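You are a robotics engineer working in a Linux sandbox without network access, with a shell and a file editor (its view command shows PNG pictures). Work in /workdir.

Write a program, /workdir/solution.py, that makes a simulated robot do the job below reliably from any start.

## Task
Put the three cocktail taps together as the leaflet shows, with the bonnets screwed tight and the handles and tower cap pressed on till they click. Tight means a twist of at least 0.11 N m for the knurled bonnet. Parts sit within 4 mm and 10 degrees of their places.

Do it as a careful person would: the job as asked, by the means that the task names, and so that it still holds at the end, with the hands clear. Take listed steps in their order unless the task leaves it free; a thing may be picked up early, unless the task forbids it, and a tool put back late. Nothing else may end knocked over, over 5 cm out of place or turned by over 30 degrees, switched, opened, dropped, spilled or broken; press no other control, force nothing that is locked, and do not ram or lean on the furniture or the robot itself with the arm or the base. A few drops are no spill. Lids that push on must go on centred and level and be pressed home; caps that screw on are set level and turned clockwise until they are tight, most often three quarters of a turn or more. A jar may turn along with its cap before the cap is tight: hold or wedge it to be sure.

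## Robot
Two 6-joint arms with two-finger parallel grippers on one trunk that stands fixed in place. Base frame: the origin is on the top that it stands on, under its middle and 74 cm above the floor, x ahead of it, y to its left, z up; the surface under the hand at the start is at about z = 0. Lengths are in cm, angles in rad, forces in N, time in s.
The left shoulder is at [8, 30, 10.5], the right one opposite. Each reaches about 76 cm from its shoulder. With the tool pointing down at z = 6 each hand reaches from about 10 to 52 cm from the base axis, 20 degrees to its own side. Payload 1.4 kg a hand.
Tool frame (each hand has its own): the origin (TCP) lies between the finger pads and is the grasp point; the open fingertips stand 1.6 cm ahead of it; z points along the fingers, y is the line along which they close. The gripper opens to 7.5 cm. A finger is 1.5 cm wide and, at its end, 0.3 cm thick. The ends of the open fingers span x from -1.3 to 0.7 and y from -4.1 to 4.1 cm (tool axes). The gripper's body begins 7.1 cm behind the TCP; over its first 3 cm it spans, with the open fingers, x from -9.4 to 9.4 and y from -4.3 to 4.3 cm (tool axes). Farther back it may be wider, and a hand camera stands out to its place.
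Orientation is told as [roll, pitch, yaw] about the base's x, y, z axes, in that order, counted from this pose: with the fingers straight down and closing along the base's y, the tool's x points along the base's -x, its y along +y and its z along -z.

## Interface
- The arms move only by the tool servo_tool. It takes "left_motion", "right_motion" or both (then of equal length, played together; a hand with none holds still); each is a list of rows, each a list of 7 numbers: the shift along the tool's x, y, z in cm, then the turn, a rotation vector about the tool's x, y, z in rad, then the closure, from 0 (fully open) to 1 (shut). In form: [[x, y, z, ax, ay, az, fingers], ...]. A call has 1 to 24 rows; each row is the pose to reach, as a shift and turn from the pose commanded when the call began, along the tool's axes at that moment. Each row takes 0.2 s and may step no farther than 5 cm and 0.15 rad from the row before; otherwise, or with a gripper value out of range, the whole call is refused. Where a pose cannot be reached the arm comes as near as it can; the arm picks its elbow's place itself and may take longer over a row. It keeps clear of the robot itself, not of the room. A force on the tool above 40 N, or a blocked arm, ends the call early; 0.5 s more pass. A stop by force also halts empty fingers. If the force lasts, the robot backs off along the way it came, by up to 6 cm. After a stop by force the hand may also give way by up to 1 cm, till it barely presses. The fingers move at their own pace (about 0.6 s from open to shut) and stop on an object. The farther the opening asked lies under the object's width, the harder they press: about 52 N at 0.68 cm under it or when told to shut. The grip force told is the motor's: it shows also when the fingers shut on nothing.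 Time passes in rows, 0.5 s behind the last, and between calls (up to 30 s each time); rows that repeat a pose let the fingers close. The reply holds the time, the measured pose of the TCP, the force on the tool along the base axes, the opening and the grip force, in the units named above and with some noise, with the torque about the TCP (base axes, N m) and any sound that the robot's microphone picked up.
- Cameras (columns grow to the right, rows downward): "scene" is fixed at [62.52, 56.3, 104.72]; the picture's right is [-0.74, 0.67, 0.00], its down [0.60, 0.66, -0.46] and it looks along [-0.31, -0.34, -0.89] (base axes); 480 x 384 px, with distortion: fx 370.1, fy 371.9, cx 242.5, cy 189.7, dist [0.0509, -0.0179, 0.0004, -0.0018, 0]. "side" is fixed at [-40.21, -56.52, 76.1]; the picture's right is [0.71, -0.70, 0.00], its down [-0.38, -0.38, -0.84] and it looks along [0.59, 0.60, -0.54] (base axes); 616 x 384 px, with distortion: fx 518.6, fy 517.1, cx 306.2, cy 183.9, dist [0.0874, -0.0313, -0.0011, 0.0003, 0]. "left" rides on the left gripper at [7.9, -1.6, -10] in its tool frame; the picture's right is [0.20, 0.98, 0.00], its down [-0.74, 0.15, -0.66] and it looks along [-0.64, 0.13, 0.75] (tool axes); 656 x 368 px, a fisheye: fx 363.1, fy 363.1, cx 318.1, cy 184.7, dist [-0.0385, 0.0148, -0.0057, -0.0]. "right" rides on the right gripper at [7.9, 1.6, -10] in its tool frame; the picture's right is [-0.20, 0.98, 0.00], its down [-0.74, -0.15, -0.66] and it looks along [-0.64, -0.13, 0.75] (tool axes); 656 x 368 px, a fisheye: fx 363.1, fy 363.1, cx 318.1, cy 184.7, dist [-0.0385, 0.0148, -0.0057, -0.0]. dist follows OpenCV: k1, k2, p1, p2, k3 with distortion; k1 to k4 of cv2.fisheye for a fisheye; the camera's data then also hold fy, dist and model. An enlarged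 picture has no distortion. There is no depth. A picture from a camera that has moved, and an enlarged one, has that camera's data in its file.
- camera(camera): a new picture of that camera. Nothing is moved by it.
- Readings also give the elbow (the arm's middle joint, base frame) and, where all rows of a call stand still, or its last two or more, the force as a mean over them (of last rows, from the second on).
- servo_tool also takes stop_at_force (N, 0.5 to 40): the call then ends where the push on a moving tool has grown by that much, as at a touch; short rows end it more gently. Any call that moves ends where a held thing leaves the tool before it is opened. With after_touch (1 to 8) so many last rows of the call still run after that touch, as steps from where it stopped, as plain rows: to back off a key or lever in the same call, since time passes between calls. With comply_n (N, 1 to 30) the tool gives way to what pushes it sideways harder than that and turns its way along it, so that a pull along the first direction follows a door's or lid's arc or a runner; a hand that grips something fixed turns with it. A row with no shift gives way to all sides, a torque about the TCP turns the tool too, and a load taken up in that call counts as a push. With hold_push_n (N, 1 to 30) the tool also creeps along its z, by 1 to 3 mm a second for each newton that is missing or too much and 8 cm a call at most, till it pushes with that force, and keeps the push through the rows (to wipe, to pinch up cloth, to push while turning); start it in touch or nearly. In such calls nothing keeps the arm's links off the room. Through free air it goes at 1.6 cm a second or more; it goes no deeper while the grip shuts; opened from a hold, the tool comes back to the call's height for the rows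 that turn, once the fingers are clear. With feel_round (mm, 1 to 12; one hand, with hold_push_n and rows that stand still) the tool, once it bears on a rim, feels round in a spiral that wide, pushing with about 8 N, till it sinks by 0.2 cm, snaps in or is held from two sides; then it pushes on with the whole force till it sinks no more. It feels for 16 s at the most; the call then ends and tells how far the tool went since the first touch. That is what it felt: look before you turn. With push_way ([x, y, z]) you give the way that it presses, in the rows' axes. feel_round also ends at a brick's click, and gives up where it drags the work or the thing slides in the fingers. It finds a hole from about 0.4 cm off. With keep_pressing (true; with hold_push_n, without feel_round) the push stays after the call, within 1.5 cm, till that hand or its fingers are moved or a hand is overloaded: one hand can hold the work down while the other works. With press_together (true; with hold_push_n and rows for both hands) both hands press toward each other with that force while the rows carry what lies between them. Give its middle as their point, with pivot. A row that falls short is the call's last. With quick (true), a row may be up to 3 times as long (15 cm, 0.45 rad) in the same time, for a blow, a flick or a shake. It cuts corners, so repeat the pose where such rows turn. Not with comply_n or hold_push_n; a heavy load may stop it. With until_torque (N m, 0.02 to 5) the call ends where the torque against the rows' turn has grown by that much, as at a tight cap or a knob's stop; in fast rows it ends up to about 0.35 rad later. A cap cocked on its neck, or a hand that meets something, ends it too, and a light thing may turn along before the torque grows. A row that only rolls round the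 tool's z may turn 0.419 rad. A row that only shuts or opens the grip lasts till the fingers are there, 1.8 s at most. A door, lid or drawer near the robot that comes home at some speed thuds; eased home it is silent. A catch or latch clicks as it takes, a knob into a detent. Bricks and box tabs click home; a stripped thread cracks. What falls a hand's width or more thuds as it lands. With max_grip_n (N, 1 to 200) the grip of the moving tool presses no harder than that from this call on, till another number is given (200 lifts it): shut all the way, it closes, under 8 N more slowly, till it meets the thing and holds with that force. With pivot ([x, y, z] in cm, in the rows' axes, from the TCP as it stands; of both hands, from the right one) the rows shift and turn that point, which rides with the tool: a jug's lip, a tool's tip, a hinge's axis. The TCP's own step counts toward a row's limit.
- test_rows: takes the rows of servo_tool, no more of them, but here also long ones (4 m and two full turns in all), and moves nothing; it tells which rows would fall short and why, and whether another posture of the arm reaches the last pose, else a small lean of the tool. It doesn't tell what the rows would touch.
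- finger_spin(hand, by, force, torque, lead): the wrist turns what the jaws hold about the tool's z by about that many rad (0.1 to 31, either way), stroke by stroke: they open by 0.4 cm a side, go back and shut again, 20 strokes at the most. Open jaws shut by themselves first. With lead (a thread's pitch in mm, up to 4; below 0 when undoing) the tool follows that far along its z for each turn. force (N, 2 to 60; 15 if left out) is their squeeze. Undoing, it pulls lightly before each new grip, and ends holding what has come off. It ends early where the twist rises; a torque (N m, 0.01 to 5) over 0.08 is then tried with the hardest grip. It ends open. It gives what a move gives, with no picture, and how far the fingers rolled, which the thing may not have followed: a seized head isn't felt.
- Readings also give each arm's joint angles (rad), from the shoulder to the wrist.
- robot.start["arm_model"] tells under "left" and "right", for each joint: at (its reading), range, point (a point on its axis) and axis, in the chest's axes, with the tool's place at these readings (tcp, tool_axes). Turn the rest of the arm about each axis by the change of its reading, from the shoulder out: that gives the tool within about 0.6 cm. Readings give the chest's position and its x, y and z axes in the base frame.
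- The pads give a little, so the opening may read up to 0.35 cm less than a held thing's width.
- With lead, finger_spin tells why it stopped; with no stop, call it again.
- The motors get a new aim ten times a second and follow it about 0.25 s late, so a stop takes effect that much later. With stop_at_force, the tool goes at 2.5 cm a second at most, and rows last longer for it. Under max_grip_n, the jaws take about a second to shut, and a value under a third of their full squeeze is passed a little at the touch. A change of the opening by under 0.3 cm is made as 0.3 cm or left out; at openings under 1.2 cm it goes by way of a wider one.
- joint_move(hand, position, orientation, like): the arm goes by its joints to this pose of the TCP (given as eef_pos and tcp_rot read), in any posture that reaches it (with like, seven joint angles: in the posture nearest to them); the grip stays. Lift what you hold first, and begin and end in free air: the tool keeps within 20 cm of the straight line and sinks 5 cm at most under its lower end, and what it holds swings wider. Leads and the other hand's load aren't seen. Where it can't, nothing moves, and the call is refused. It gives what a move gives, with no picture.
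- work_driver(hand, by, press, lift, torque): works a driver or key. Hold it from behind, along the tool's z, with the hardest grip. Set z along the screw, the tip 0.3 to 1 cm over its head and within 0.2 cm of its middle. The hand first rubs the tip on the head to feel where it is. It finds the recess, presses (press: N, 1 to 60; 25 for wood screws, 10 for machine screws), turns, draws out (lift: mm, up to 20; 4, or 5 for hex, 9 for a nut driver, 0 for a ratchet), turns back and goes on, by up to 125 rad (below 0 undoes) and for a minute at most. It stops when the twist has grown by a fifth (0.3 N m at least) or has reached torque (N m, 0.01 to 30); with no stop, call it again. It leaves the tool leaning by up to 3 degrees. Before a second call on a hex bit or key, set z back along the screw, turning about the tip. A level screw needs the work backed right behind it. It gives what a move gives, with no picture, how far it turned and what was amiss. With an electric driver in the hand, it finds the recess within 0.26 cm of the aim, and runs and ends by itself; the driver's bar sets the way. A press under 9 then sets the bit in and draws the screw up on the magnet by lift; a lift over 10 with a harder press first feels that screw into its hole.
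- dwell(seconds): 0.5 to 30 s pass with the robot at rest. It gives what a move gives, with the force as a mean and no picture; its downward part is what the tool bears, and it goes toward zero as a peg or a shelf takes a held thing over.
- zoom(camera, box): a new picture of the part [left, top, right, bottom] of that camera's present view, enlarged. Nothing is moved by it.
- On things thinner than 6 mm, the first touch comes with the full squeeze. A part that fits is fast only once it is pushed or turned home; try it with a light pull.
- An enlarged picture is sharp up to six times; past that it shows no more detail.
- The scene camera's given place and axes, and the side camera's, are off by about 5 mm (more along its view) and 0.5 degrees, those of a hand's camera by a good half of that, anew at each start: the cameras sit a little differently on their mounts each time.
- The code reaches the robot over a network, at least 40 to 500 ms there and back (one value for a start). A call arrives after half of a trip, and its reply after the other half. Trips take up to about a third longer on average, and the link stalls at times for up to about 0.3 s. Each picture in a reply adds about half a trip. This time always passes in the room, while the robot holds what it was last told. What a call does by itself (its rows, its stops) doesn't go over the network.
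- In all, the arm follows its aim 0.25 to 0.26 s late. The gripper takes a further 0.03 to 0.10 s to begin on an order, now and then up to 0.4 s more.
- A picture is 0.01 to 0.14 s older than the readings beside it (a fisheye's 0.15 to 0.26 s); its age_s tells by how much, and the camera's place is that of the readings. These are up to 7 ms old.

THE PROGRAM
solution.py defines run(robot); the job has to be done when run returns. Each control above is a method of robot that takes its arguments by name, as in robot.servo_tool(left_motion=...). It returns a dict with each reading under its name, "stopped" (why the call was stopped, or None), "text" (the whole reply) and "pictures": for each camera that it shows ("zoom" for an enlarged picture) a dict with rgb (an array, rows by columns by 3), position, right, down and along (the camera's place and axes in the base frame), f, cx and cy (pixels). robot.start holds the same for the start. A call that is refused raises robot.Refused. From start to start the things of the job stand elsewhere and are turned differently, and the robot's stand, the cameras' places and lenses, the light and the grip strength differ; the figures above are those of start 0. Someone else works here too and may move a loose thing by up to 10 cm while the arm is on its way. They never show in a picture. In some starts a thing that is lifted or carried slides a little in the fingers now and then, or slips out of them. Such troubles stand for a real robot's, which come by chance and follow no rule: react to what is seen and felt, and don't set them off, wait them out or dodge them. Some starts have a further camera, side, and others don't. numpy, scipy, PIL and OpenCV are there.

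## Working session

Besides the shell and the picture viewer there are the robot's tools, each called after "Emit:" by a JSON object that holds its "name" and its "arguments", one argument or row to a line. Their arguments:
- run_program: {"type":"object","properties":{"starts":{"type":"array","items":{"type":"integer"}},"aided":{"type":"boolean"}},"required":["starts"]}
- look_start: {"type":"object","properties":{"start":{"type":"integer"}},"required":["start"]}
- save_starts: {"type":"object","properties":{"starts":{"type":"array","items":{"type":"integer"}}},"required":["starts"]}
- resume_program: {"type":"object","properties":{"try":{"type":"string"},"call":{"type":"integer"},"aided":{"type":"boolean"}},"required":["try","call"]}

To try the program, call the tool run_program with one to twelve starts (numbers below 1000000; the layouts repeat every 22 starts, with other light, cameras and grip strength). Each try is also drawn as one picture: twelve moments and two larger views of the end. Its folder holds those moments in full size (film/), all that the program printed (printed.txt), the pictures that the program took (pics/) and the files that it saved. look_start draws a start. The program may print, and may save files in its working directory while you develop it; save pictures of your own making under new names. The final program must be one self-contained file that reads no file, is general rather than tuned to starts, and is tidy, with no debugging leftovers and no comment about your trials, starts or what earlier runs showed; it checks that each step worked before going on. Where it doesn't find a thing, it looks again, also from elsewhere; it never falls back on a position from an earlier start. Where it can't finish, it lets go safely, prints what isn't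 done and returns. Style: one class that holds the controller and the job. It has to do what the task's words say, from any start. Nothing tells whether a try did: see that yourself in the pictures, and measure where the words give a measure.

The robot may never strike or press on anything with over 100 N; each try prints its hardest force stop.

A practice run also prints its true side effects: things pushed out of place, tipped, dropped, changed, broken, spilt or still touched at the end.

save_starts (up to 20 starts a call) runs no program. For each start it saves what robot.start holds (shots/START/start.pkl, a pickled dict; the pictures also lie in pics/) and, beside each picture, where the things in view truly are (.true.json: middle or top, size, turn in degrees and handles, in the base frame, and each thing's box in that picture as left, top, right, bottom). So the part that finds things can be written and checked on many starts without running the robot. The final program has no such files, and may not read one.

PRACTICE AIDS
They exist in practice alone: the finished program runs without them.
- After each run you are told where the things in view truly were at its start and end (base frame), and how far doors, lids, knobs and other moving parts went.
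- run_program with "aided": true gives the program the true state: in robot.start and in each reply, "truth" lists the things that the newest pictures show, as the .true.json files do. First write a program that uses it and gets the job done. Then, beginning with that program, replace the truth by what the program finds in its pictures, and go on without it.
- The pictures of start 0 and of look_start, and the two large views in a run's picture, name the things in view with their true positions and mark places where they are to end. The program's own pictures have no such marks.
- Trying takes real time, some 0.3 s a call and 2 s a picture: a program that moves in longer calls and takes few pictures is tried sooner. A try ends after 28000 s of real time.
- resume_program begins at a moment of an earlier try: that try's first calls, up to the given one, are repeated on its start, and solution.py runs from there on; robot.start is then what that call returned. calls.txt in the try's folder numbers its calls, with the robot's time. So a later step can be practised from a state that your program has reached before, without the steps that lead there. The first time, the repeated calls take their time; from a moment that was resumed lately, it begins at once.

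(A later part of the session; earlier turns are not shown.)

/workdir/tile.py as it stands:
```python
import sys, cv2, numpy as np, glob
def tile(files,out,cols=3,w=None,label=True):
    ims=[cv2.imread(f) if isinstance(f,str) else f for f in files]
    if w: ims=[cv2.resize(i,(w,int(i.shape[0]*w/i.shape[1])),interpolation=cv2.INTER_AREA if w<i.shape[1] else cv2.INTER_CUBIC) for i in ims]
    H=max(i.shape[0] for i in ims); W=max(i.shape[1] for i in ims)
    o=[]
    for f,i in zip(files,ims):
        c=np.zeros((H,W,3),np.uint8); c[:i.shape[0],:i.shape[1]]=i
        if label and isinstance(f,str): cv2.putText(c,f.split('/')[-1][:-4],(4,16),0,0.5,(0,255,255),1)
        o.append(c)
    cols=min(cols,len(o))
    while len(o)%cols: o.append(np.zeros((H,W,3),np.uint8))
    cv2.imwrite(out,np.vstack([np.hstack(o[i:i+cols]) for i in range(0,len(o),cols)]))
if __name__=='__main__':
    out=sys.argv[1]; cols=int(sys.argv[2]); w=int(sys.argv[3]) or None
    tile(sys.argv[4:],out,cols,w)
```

View /workdir/view/a.png

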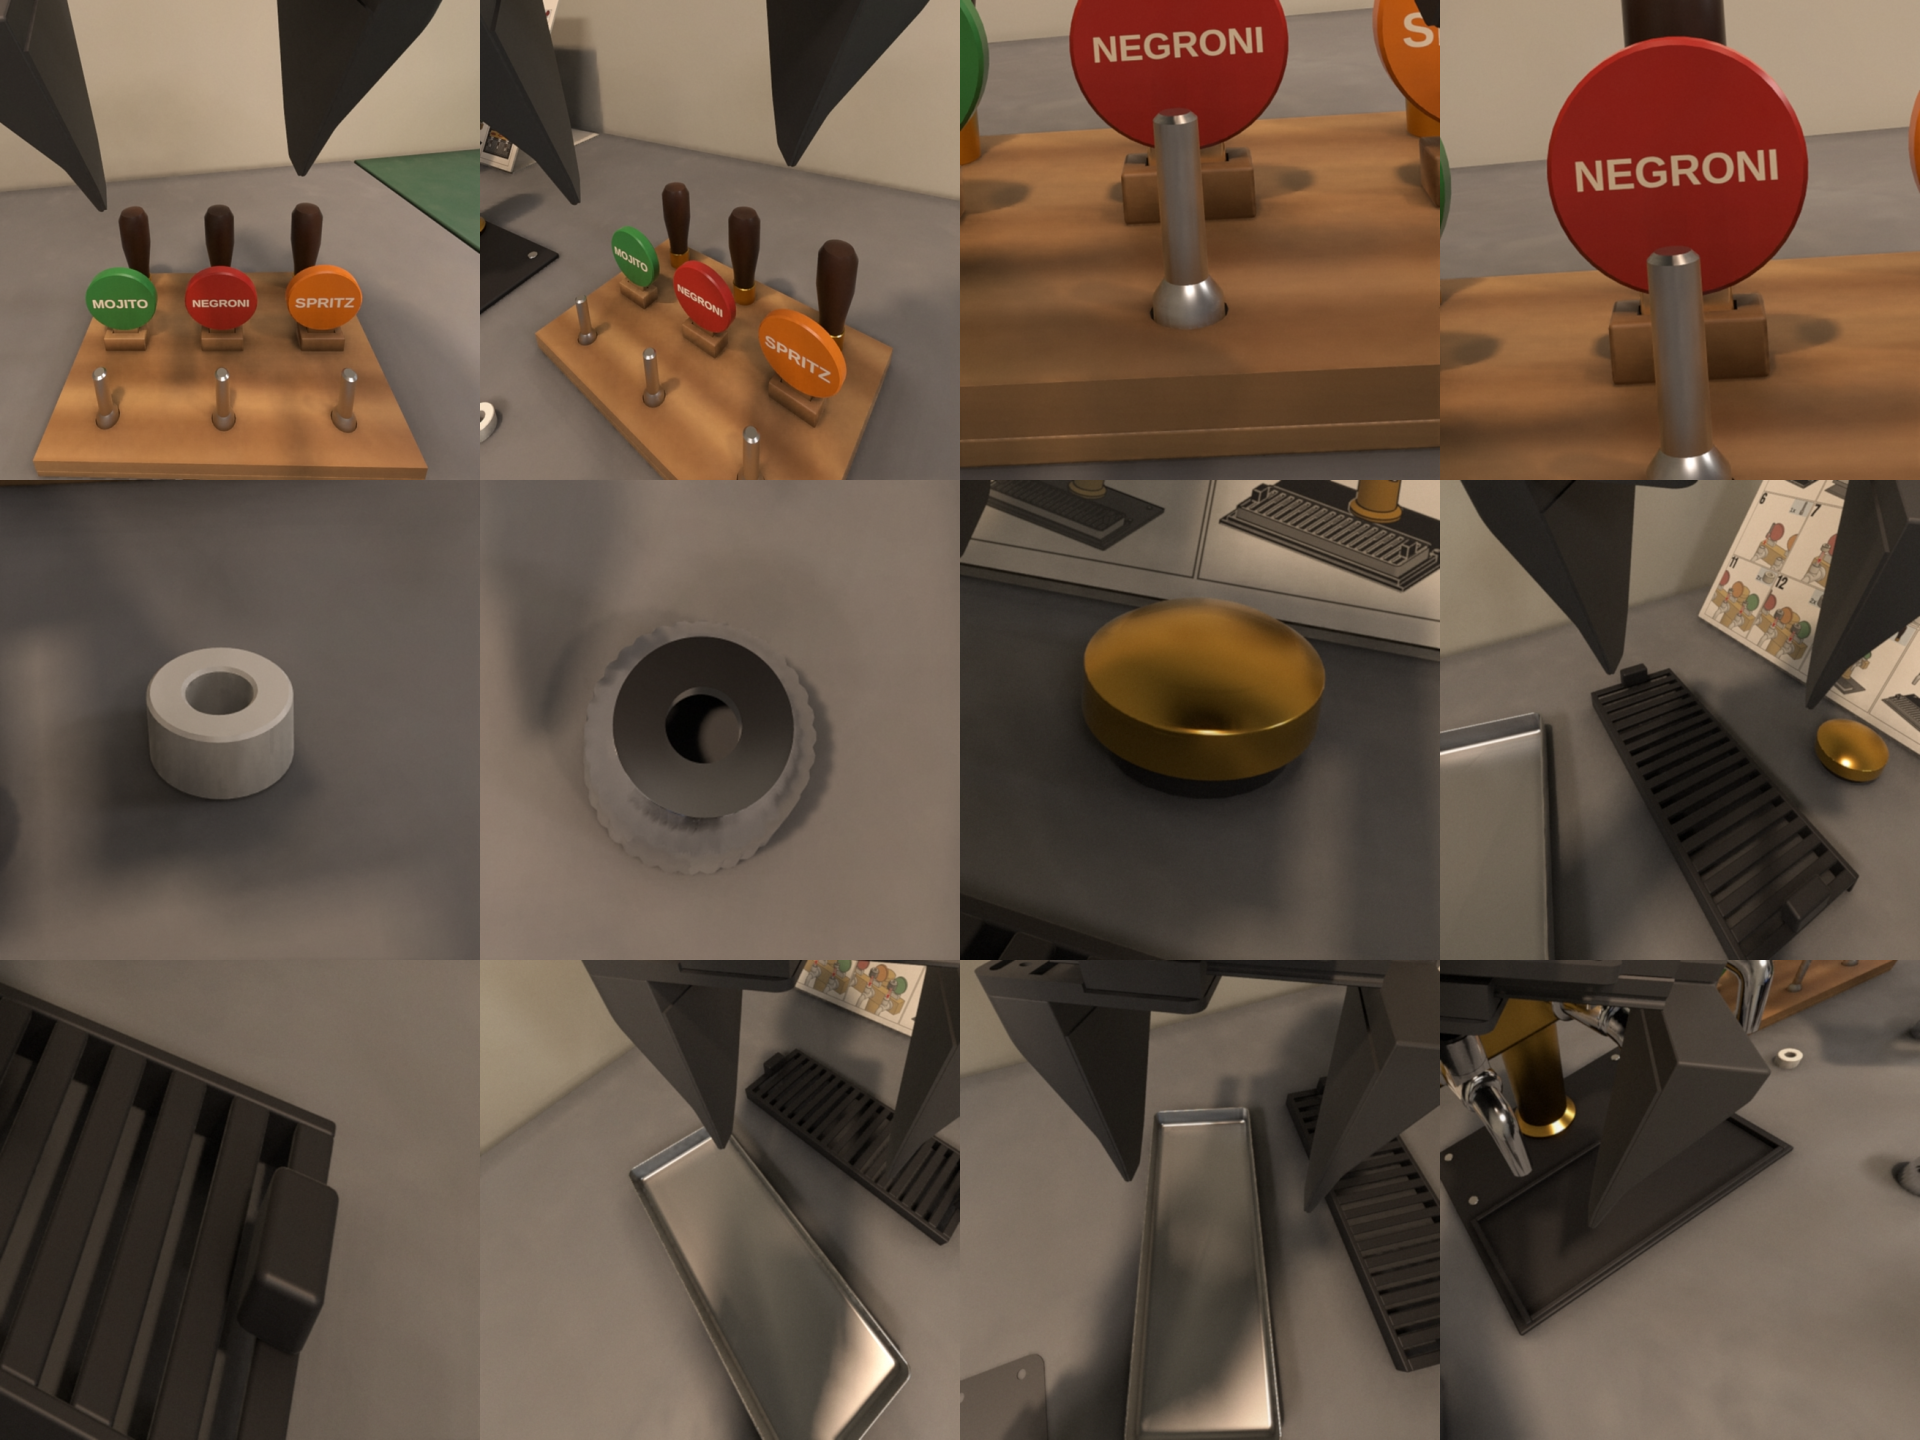

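```bash
cd /workdir; python3 -c "
import pickle,cv2,numpy as np
from tile import tile
L=pickle.load(open('runs/007_start6/log.pkl','rb'))
print(len(L))
E=[e for e in L if 'pic' in e]
for i,e in enumerate(E): print(i,e['tag'],e['h'],e['pic']['rgb'].shape,round(e['pic']['f']),e['read'][e['h']+'_eef_pos'],e['read'][e['h']+'_tcp_rot'])
tile([E[i]['pic']['rgb'][::-1,::-1,::-1].copy() for i in range(0,len(E),3)][:8],'view/a.png',4,480)
"; python3 tile.py view/b.png 4 480 runs/004_start6/pics/00[4-9]_zoom.png runs/004_start6/pics/010_zoom.png; cat runs/004_start6/calls.txt | head -20
```

```text
53
0 w left (656, 656, 3) 319 [20.13, 19.17, 25.27] [0.149, -0.497, -0.815]
1 w left (656, 656, 3) 319 [18.91, 8.48, 27.45] [-0.211, -0.518, -0.044]
2 w left (656, 656, 3) 319 [18.07, 12.61, 25.01] [0.014, -0.47, -0.705]
3 w left (656, 656, 3) 319 [23.78, 20.24, 25.32] [-0.063, -0.562, -0.578]
4 w left (656, 656, 3) 319 [19.02, 17.12, 25.65] [-0.001, -0.503, -0.499]
5 w left (656, 656, 3) 319 [23.42, 19.55, 25.52] [0.018, -0.604, -0.922]
6 w left (656, 656, 3) 319 [22.2, 15.06, 27.01] [0.005, -0.503, -0.513]
7 w left (656, 656, 3) 319 [20.02, 18.97, 25.42] [-0.005, -0.576, -0.745]
8 w left (656, 656, 3) 319 [18.58, 15.51, 25.22] [-0.028, -0.566, -0.361]
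9 w left (656, 656, 3) 319 [21.08, 18.52, 25.47] [-0.098, -0.618, -0.83]
10 w left (656, 656, 3) 319 [18.79, 20.76, 25.59] [-0.122, -0.538, -0.538]
11 w left (656, 656, 3) 319 [18.08, 18.78, 25.43] [0.012, -0.642, -0.426]
12 w left (656, 656, 3) 319 [21.96, 20.65, 26.02] [0.031, -0.476, -0.796]
13 w left (656, 656, 3) 319 [17.94, 12.35, 27.14] [-0.08, -0.565, -0.338]
14 w left (656, 656, 3) 319 [20.7, 11.59, 25.95] [-0.075, -0.492, -0.314]
15 w left (656, 656, 3) 319 [18.36, 7.47, 26.47] [-0.229, -0.584, -0.084]
16 w left (656, 656, 3) 319 [20.45, 15.43, 26.61] [-0.142, -0.513, -0.311]
17 w left (656, 656, 3) 319 [20.56, 22.43, 25.51] [0.131, -0.616, -1.043]
18 w left (656, 656, 3) 319 [20.87, 20.44, 26.81] [-0.051, -0.597, -0.822]
19 w left (656, 656, 3) 319 [21.43, 8.67, 26.17] [-0.064, -0.501, -0.213]
20 w left (656, 656, 3) 319 [19.08, 19.83, 25.72] [0.024, -0.618, -0.831]
21 w left (656, 656, 3) 319 [23.79, 23.3, 26.1] [0.016, -0.569, -0.806]
22 w left (656, 656, 3) 319 [19.39, 20.19, 25.46] [0.047, -0.597, -0.447]
23 w left (656, 656, 3) 319 [23.01, 23.93, 26.06] [0.038, -0.586, -0.771]
24 w left (656, 656, 3) 319 [22.89, 12.17, 25.66] [-0.108, -0.497, 0.075]
25 w left (656, 656, 3) 319 [18.5, 14.42, 25.63] [0.004, -0.639, -0.225]
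26 w right (656, 656, 3) 319 [22.91, -8.89, 29.17] [-0.039, -0.618, 1.138]
27 w right (656, 656, 3) 319 [23.73, -9.13, 26.82] [-0.008, -0.595, 1.152]
28 w right (656, 656, 3) 319 [20.25, -7.4, 25.82] [0.077, -0.471, 0.876]
29 w right (656, 656, 3) 319 [18.46, -4.39, 27.23] [-0.003, -0.48, 0.752]
30 w right (656, 656, 3) 319 [20.75, -1.52, 26.4] [-0.04, -0.607, 1.198]
31 w right (656, 656, 3) 319 [19.74, 1.07, 25.14] [-0.077, -0.452, 0.989]
32 w right (656, 656, 3) 319 [22.08, 0.29, 25.54] [0.002, -0.435, 0.789]
33 w right (656, 656, 3) 319 [19.21, -11.12, 26.35] [0.007, -0.766, 1.096]
34 w right (656, 656, 3) 319 [20.37, -4.56, 29.63] [0.152, -0.525, 0.735]
35 w right (656, 656, 3) 319 [19.85, -5.28, 25.81] [-0.036, -0.441, 1.172]
36 w right (656, 656, 3) 319 [20.03, -7.5, 27.76] [0.058, -0.586, 0.609]
37 w right (656, 656, 3) 319 [19.25, -12.86, 26.05] [0.028, -0.573, 1.07]
38 w right (656, 656, 3) 319 [22.57, -12.17, 28.25] [-0.045, -0.579, 1.169]
39 w right (656, 656, 3) 319 [25.91, -10.0, 27.41] [-0.079, -0.512, 0.894]
40 w right (656, 656, 3) 319 [23.82, -7.97, 26.37] [0.066, -0.719, 0.976]
41 w right (656, 656, 3) 319 [19.49, -5.29, 25.32] [0.043, -0.644, 0.836]
42 w right (656, 656, 3) 319 [18.83, 0.49, 28.82] [0.025, -0.508, 0.979]
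43 w right (656, 656, 3) 319 [20.73, -1.16, 28.26] [0.004, -0.529, 1.08]
44 w right (656, 656, 3) 319 [18.43, 10.0, 27.65] [0.293, -0.513, 0.182]
45 w right (656, 656, 3) 319 [19.95, -11.98, 29.66] [0.084, -0.677, 0.86]
46 w right (656, 656, 3) 319 [24.76, 5.81, 25.49] [-0.063, -0.543, 0.709]
47 w right (656, 656, 3) 319 [18.71, -8.86, 30.55] [0.108, -0.586, 0.852]
48 w right (656, 656, 3) 319 [22.88, -7.35, 25.84] [0.133, -0.688, 0.784]
49 w right (656, 656, 3) 319 [20.46, -3.03, 26.74] [-0.066, -0.693, 0.96]
50 w right (656, 656, 3) 319 [19.35, -5.67, 25.36] [-0.071, -0.59, 0.749]
51 w right (656, 656, 3) 319 [18.32, -2.2, 25.28] [0.073, -0.394, 0.908]
1 1.2 s servo_tool
2 4.0 s servo_tool
3 4.0 s camera
4 4.1 s zoom
5 4.2 s zoom
6 4.3 s zoom
7 4.4 s zoom
8 4.5 s zoom
9 4.6 s zoom
10 4.7 s zoom
```

View /workdir/view/a.png

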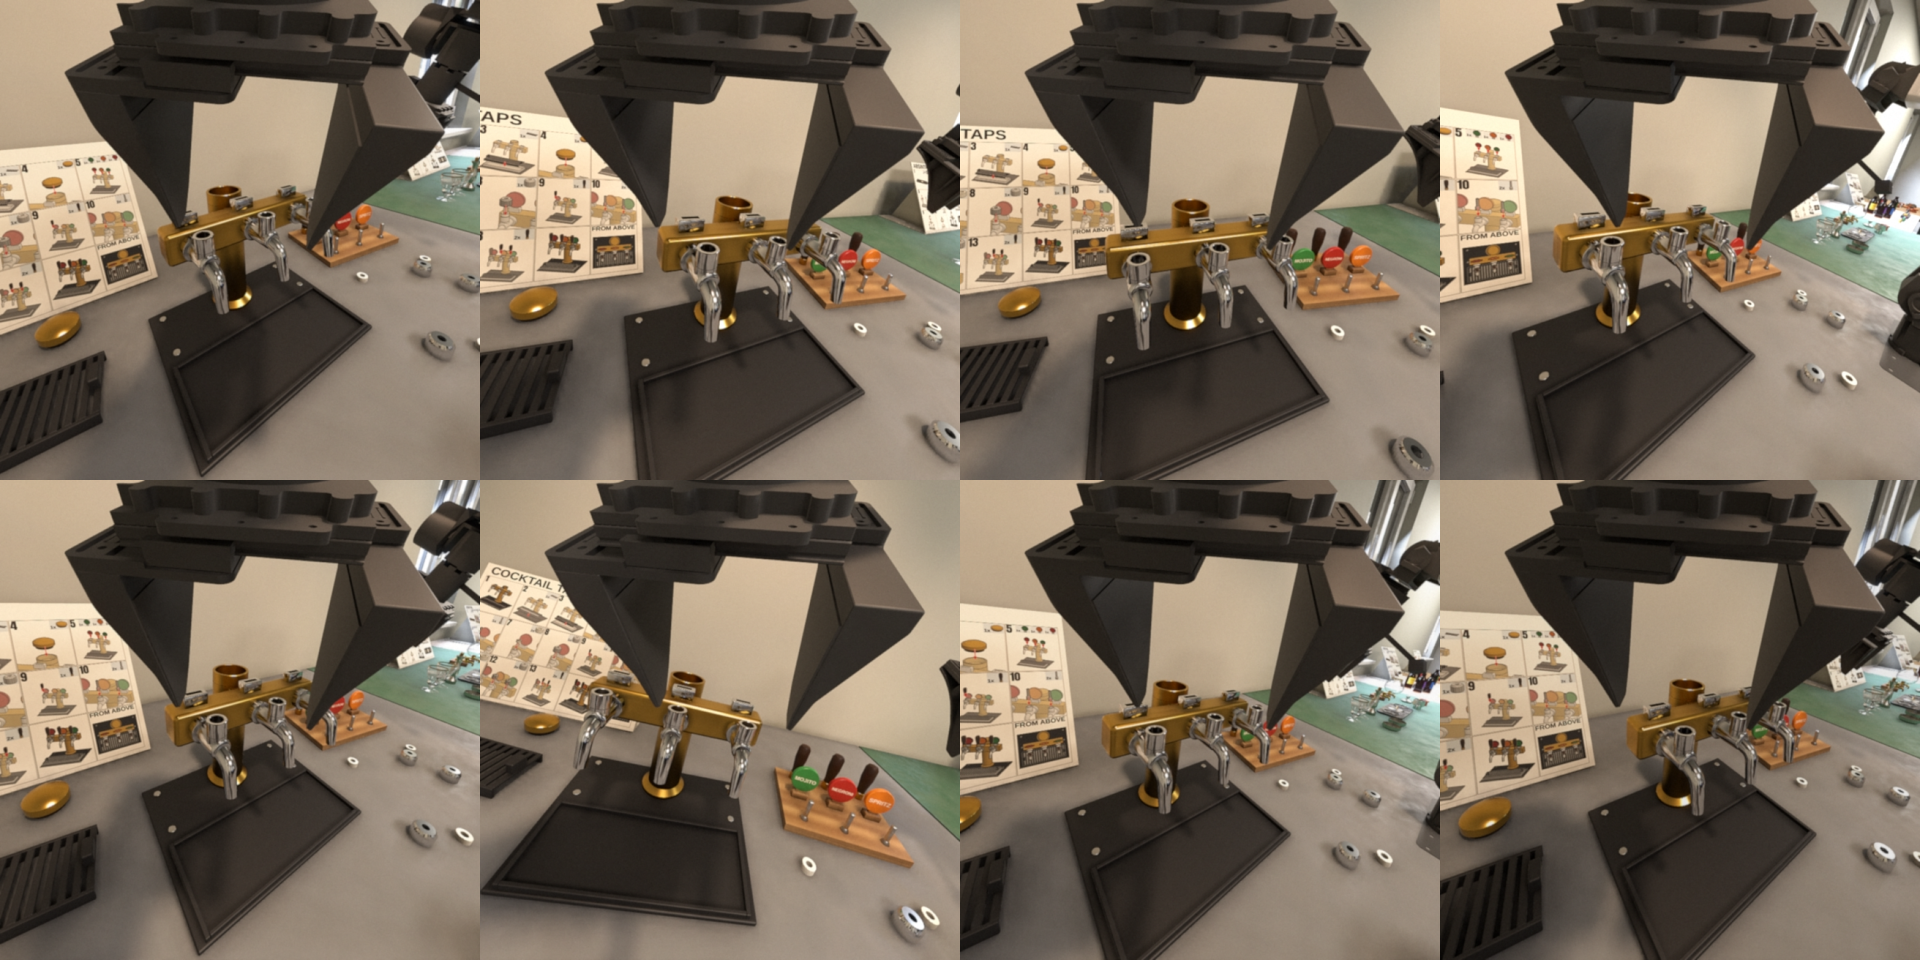

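View /workdir/view/b.png

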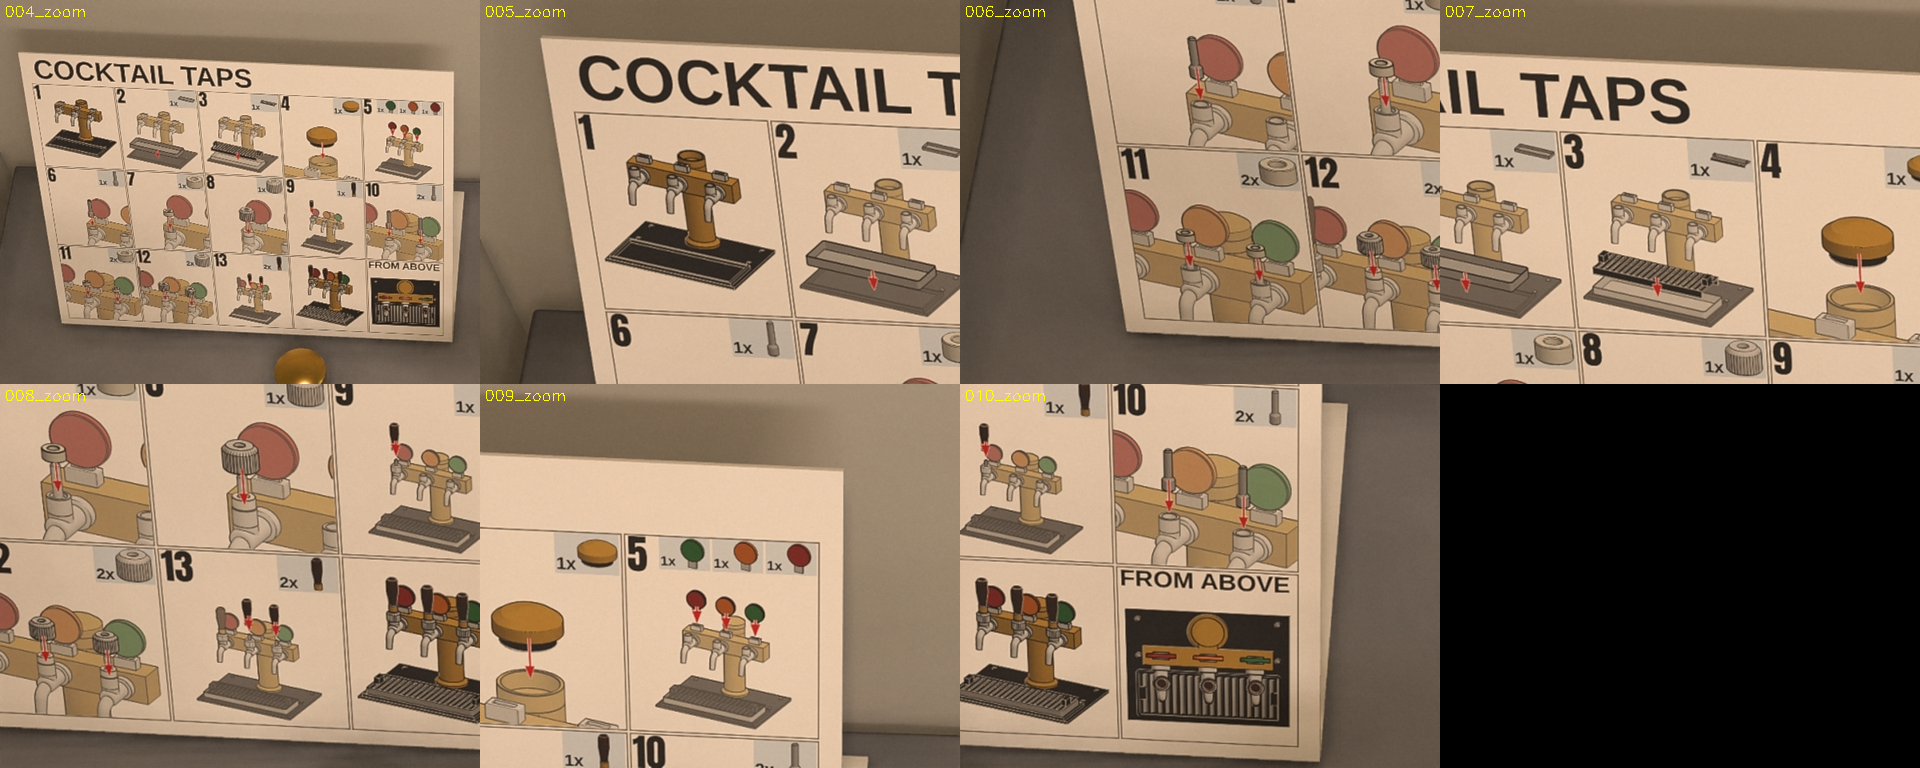

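```bash
cd /workdir; cat t4.py t5.py t6.py; python3 -c "
import pickle
L=pickle.load(open('runs/009_start3/log.pkl','rb'))
e=L[7]; print({k:v for k,v in e['pic'].items() if k!='rgb'}); print(e['read']['text'])
s=pickle.load(open('shots/3/start.pkl','rb')); print({k:v for k,v in s['pictures']['right'].items() if k!='rgb'}); print({k:v for k,v in s['pictures']['scene'].items() if k!='rgb'}); print(s.keys())
"; cat runs/009_start3/pics/0*zoom.json | head -30
```

```text
import pickle
from vis import *
from kin import *
np.set_printoptions(suppress=True,linewidth=190,precision=2)
def grav(k,q):
    p,R,P,A=k.fk(q,True)
    coms=[(1,(P[1]+P[2])/2,1.3),(2,(P[2]+P[3])/2,1.),(3,P[4],.4),(4,P[5],.35),(5,p+R@[-3.5,0,-9],.7)]
    return np.array([sum(A[i]@np.cross((c-P[i])/100,[0,0,-9.8*m]) for j,c,m in coms if j>=i) for i in range(6)])
for s in (6,3):
    st,W0,out=pickle.load(open(f't3_{s}.pkl','rb'))
    for h in('left','right'):
        k=Kin(st,h); O=[o for o in out if o['h']==h and o['Q']>.65]
        for i,o in enumerate(O): o['g']=grav(k,o['q']); o['F']=T(*k.fk(o['q'])); o['dir']=np.sign(o['q']-O[i-1]['q'])
        for name,use in (('off+sag',1),('off+sag+dir',2)):
            def err(x):
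                r=[]
                for o in O:
                    dq=x[:6]+(use>0)*x[6:12]*o['g']+(use==2)*x[12:18]*o['dir']+(use==3)*x[12:18]*(o['q']-k.at)
                    C=T(*k.fk(o['q']+dq))@inv(o['F'])@o['C']@tw(x[18:24])
                    E=inv(C)@W0@tw(x[24:])@inv(o['M'])
                    r.append(np.r_[ap(E,[0,0,15])-[0,0,15],np.degrees(Rot.from_matrix(E[:3,:3]).as_rotvec())])
                return np.array(r)
            pr=np.r_[[.05]*6,[.01,.003,.003,.01,.01,.01],[.02]*6,[.3]*3,[.006]*3,1,1,1,.01,.01,.005]
            r=least_squares(lambda x:np.r_[(err(x)/[.03,.03,.05,.12,.12,.12]).ravel(),x/pr],np.zeros(30),loss='soft_l1',x_scale=pr)
            x=r.x; print(s,h,name,len(O),'mad',(np.median(np.abs(err(x)),0)*1.48).round(3),'off',np.degrees(x[:6]),'sag',np.degrees(x[6:12]),'3rd',np.degrees(x[12:18]) if use>1 else '','cam',x[18:21],np.degrees(x[21:24]),'tw',x[24:27],np.degrees(x[27:]))
        if s==3:
          for o,e in zip(O,err(x)): print(e,round(o['Q'],2),o['n'],o['q'],o['g'])
import pickle,glob
from vis import *
from kin import rpy2R
from tile import tile
L=pickle.load(open(sorted(glob.glob('runs/*'))[-1]+'/log.pkl','rb')); ims=[]
for i,e in enumerate(L[:6]):
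    c=e['pic']; M=inv(campose(c))@T(e['read']['right_eef_pos'],rpy2R(e['read']['right_tcp_rot'])); k=1.5
    im=cv2.resize((255*(c['rgb'][:,:,::-1]/255)**.6).astype(np.uint8),None,fx=k,fy=k,interpolation=cv2.INTER_CUBIC); A=X if i<3 else Y; st=4 if i%3==0 else 2
    for a in range(-16,17,st):
        for z in range(-28,5,st):
            p=(proj(c,ap(M,A*a+Z*z))*k).astype(int); cv2.circle(im,tuple(p),2,(0,255,255) if a and z else (0,0,255),-1)
    ims.append(im)
tile([ims[i] for i in (0,3,1,4,2,5)],'view/a.png',2)
import pickle,glob
from vis import *
from kin import rpy2R
from tile import tile
L=pickle.load(open('runs/009_start3/log.pkl','rb')); ims=[]
for i in (6,7,8,10,11,12):
    e=L[i]; h=e['h']; c=e['pic']; M=inv(campose(c))@T(e['read'][h+'_eef_pos'],rpy2R(e['read'][h+'_tcp_rot'])); w=e['read'][h+'_width']/2
    im=(255*(c['rgb'][:,:,::-1]/255)**.5).astype(np.uint8).copy()
    print(inv(M).round(3)[:3].tolist(),c['f'],c['cx'],c['cy'])
    for s in(1,-1):
        for P in [(.5,s*w,1.6),(-.6,s*w,1.6),(.5,s*w,0),(.5,s*w,-2),(.5,s*w,-4),(-3,s*w,-1.1),(-5.2,s*w,-3.6)]:
            cv2.circle(im,tuple(proj(c,ap(M,P)).round().astype(int)),2,(0,0,255),-1)
    ims.append(im)
tile(ims,'view/a.png',3)
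{'position': array([ 17.85, -28.06,  23.45]), 'right': array([0.3153, 0.9385, 0.1403]), 'down': array([ 0.0316, -0.1582,  0.9869]), 'along': array([ 0.9485, -0.3067, -0.0795]), 'f': 622.7, 'cx': 323.1, 'cy': 291.3, 'age_s': 0.209}
t: 22.9
left_eef_pos: [29.85, 33.98, 21.87]
left_tcp_rot: [0.003, -0.778, 0.174]
left_wrist_force: [0.7, -0.7, 0.5]
left_mean force: [0.36, -0.15, 0.3]
left_ft_torque: [-0.02, 0.03, 0.03]
left_width: 7.5
left_gripper_force: 0.1
left_joint angles: [-0.155, -0.597, 0.0, 2.012, 0.948, 1.588, 0.014]
left_elbow: [-6.7, 27.99, 32.31]
right_eef_pos: [30.0, -32.03, 21.94]
right_tcp_rot: [-0.002, -0.784, -0.175]
right_wrist_force: [1.1, 0.2, 1.5]
right_mean force: [0.53, 0.68, 1.13]
right_ft_torque: [-0.02, 0.03, -0.01]
right_width: 4.5
right_gripper_force: 0.1
right_joint angles: [-0.03, -0.6, 0.0, 2.012, 0.951, 1.676, 0.103]
right_elbow: [-6.9, -29.6, 32.3]
right joints allow a turn about the tool's z of: [2.094, -2.269]
chest position: [-0.02, -0.02, 10.49]
chest axes: [[1.0, 0.0, 0.0], [0.0, 1.0, 0.0], [0.0, 0.0, 1.0]]
{'position': array([ 31.93, -27.98,  23.09]), 'right': array([0.2078, 0.9782, 0.0037]), 'down': array([ 0.738 , -0.1592,  0.6557]), 'along': array([ 0.642 , -0.1335, -0.755 ]), 'f': 363.1, 'cx': 318.1, 'cy': 184.7, 'fy': 363.1, 'dist': array([-0.0385,  0.0148, -0.0057, -0.    ]), 'model': 'fisheye', 'age_s': 0.201}
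{'position': array([ 16.58, -70.3 ,  85.47]), 'right': array([ 0.9954, -0.096 ,  0.    ]), 'down': array([-0.0671, -0.6957, -0.7152]), 'along': array([ 0.0686,  0.7119, -0.6989]), 'f': 413.3, 'cx': 242.5, 'cy': 189.7, 'fy': 415.3, 'dist': array([ 0.0509, -0.0179,  0.0004, -0.0018,  0.    ]), 'model': 'radial', 'age_s': 0.094}
dict_keys(['stopped', 'text', 't', 'left_eef_pos', 'left_tcp_rot', 'left_wrist_force', 'left_ft_torque', 'left_width', 'left_gripper_force', 'left_joint angles', 'left_elbow', 'right_eef_pos', 'right_tcp_rot', 'right_wrist_force', 'right_ft_torque', 'right_width', 'right_gripper_force', 'right_joint angles', 'right_elbow', 'chest position', 'chest axes', 'pictures', 'arm_model'])
{"position": [-59.02, -97.01, 49.22], "right": [0.7689, -0.6394, 0.0], "down": [-0.1404, -0.1689, -0.9756], "along": [0.6238, 0.7501, -0.2196], "f": 1382.2, "cx": -15.7, "cy": 85.3, "age_s": 0.104}{"position": [-59.02, -97.01, 49.22], "right": [0.7689, -0.6394, 0.0], "down": [-0.1404, -0.1689, -0.9756], "along": [0.6238, 0.7501, -0.2196], "f": 2941.0, "cx": -375.4, "cy": -226.9, "age_s": 0.091}{"position": [-59.02, -97.01, 49.22], "right": [0.7689, -0.6394, 0.0], "down": [-0.1404, -0.1689, -0.9756], "along": [0.6238, 0.7501, -0.2196], "f": 2941.0, "cx": -375.4, "cy": -226.9, "age_s": 0.083}{"position": [-59.02, -97.01, 49.22], "right": [0.7689, -0.6394, 0.0], "down": [-0.1404, -0.1689, -0.9756], "along": [0.6238, 0.7501, -0.2196], "f": 1382.2, "cx": -15.7, "cy": 85.3, "age_s": 0.129}{"position": [-59.02, -97.01, 49.22], "right": [0.7689, -0.6394, 0.0], "down": [-0.1404, -0.1689, -0.9756], "along": [0.6238, 0.7501, -0.2196], "f": 2941.0, "cx": -375.4, "cy": -226.9, "age_s": 0.069}{"position": [-59.02, -97.01, 49.22], "right": [0.7689, -0.6394, 0.0], "down": [-0.1404, -0.1689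, -0.9756], "along": [0.6238, 0.7501, -0.2196], "f": 2941.0, "cx": -375.4, "cy": -226.9, "age_s": 0.122}{"position": [17.84, -27.96, 23.45], "right": [0.3135, 0.9393, 0.1394], "down": [0.0361, -0.1584, 0.9867], "along": [0.9489, -0.3043, -0.0835], "f": 622.7, "cx": 323.1, "cy": 291.3, "age_s": 0.187}{"position": [17.85, -28.06, 23.45], "right": [0.3153, 0.9385, 0.1403], "down": [0.0316, -0.1582, 0.9869], "along": [0.9485, -0.3067, -0.0795], "f": 622.7, "cx": 323.1, "cy": 291.3, "age_s": 0.209}{"position": [17.85, -28.06, 23.45], "right": [0.3154, 0.9385, 0.1402], "down": [0.0318, -0.1581, 0.9869], "along": [0.9485, -0.3067, -0.0797], "f": 622.7, "cx": 323.1, "cy": 291.3, "age_s": 0.177}{"position": [17.85, -28.05, 23.46], "right": [0.3152, 0.9386, 0.1402], "down": [0.0319, -0.1581, 0.9869], "along": [0.9485, -0.3066, -0.0797], "f": 622.7, "cx": 323.1, "cy": 291.3, "age_s": 0.189}{"position": [17.7, 30.08, 23.45], "right": [-0.314, 0.939, -0.1406], "down": [0.0376, 0.1603, 0.9864], "along": [0.9487, 0.3044, -0.0857], "f": 622.7, "cx": 323.1, "cy": 291.3, "age_s": 0.194}{"position": [17.66, 30.07, 23.44], "right": [-0.3141, 0.9388, -0.1413], "down": [0.0354, 0.1603, 0.9865], "along": [0.9488, 0.3048, -0.0835], "f": 622.7, "cx": 323.1, "cy": 291.3, "age_s": 0.196}{"position": [17.64, 30.06, 23.35], "right": [-0.3142, 0.9388, -0.1414], "down": [0.0338, 0.1599, 0.9865], "along": [0.9488, 0.3052, -0.082], "f": 622.7, "cx": 323.1, "cy": 291.3, "age_s": 0.198}{"position": [17.75, 30.1, 23.4], "right": [-0.3157, 0.9384, -0.1408], "down": [0.0359, 0.16, 0.9865], "along": [0.9482, 0.3064, -0.0842], "f": 622.7, "cx": 323.1, "cy": 291.3, "age_s": 0.217}
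```

```bash
cd /workdir; sed -i 's/for i in (6,7,8,10,11,12)/for i in (6,7,9,10,11,13)/' t6.py; python3 t6.py >/dev/null; grep -n "snap\|g=" solution.py | tail -8
```

```text
60:    def rep(s,tag=''):
64:    def snap(s,box=None,tag='',cam=None):
68:        LOG.append(dict(tag=tag,h=s.h,cam=cam,pic=pic,read={k:v for k,v in s.last.items() if k not in('pictures',)},truth=r.get('truth')))
77:    return dict(c,position=np.array(a.last[h+'_eef_pos'])+R@CAM[h],right=Q@c['right'],down=Q@c['down'],along=Q@c['along'])
78:def look(a,P,half,tag=''): return a.snap(fishbox(camof(a),P,half),tag)
91:        R.snap([u-h*1.6,v-h,min(616,u+h*1.6),min(384,v+h)],cam='side')
94:        R.go(g=.75,hold=5); R.rep(); z_(P-3*z,7)
99:            a.go(g=g,hold=5); a.rep(); a.snap([160,40,480,360])
```

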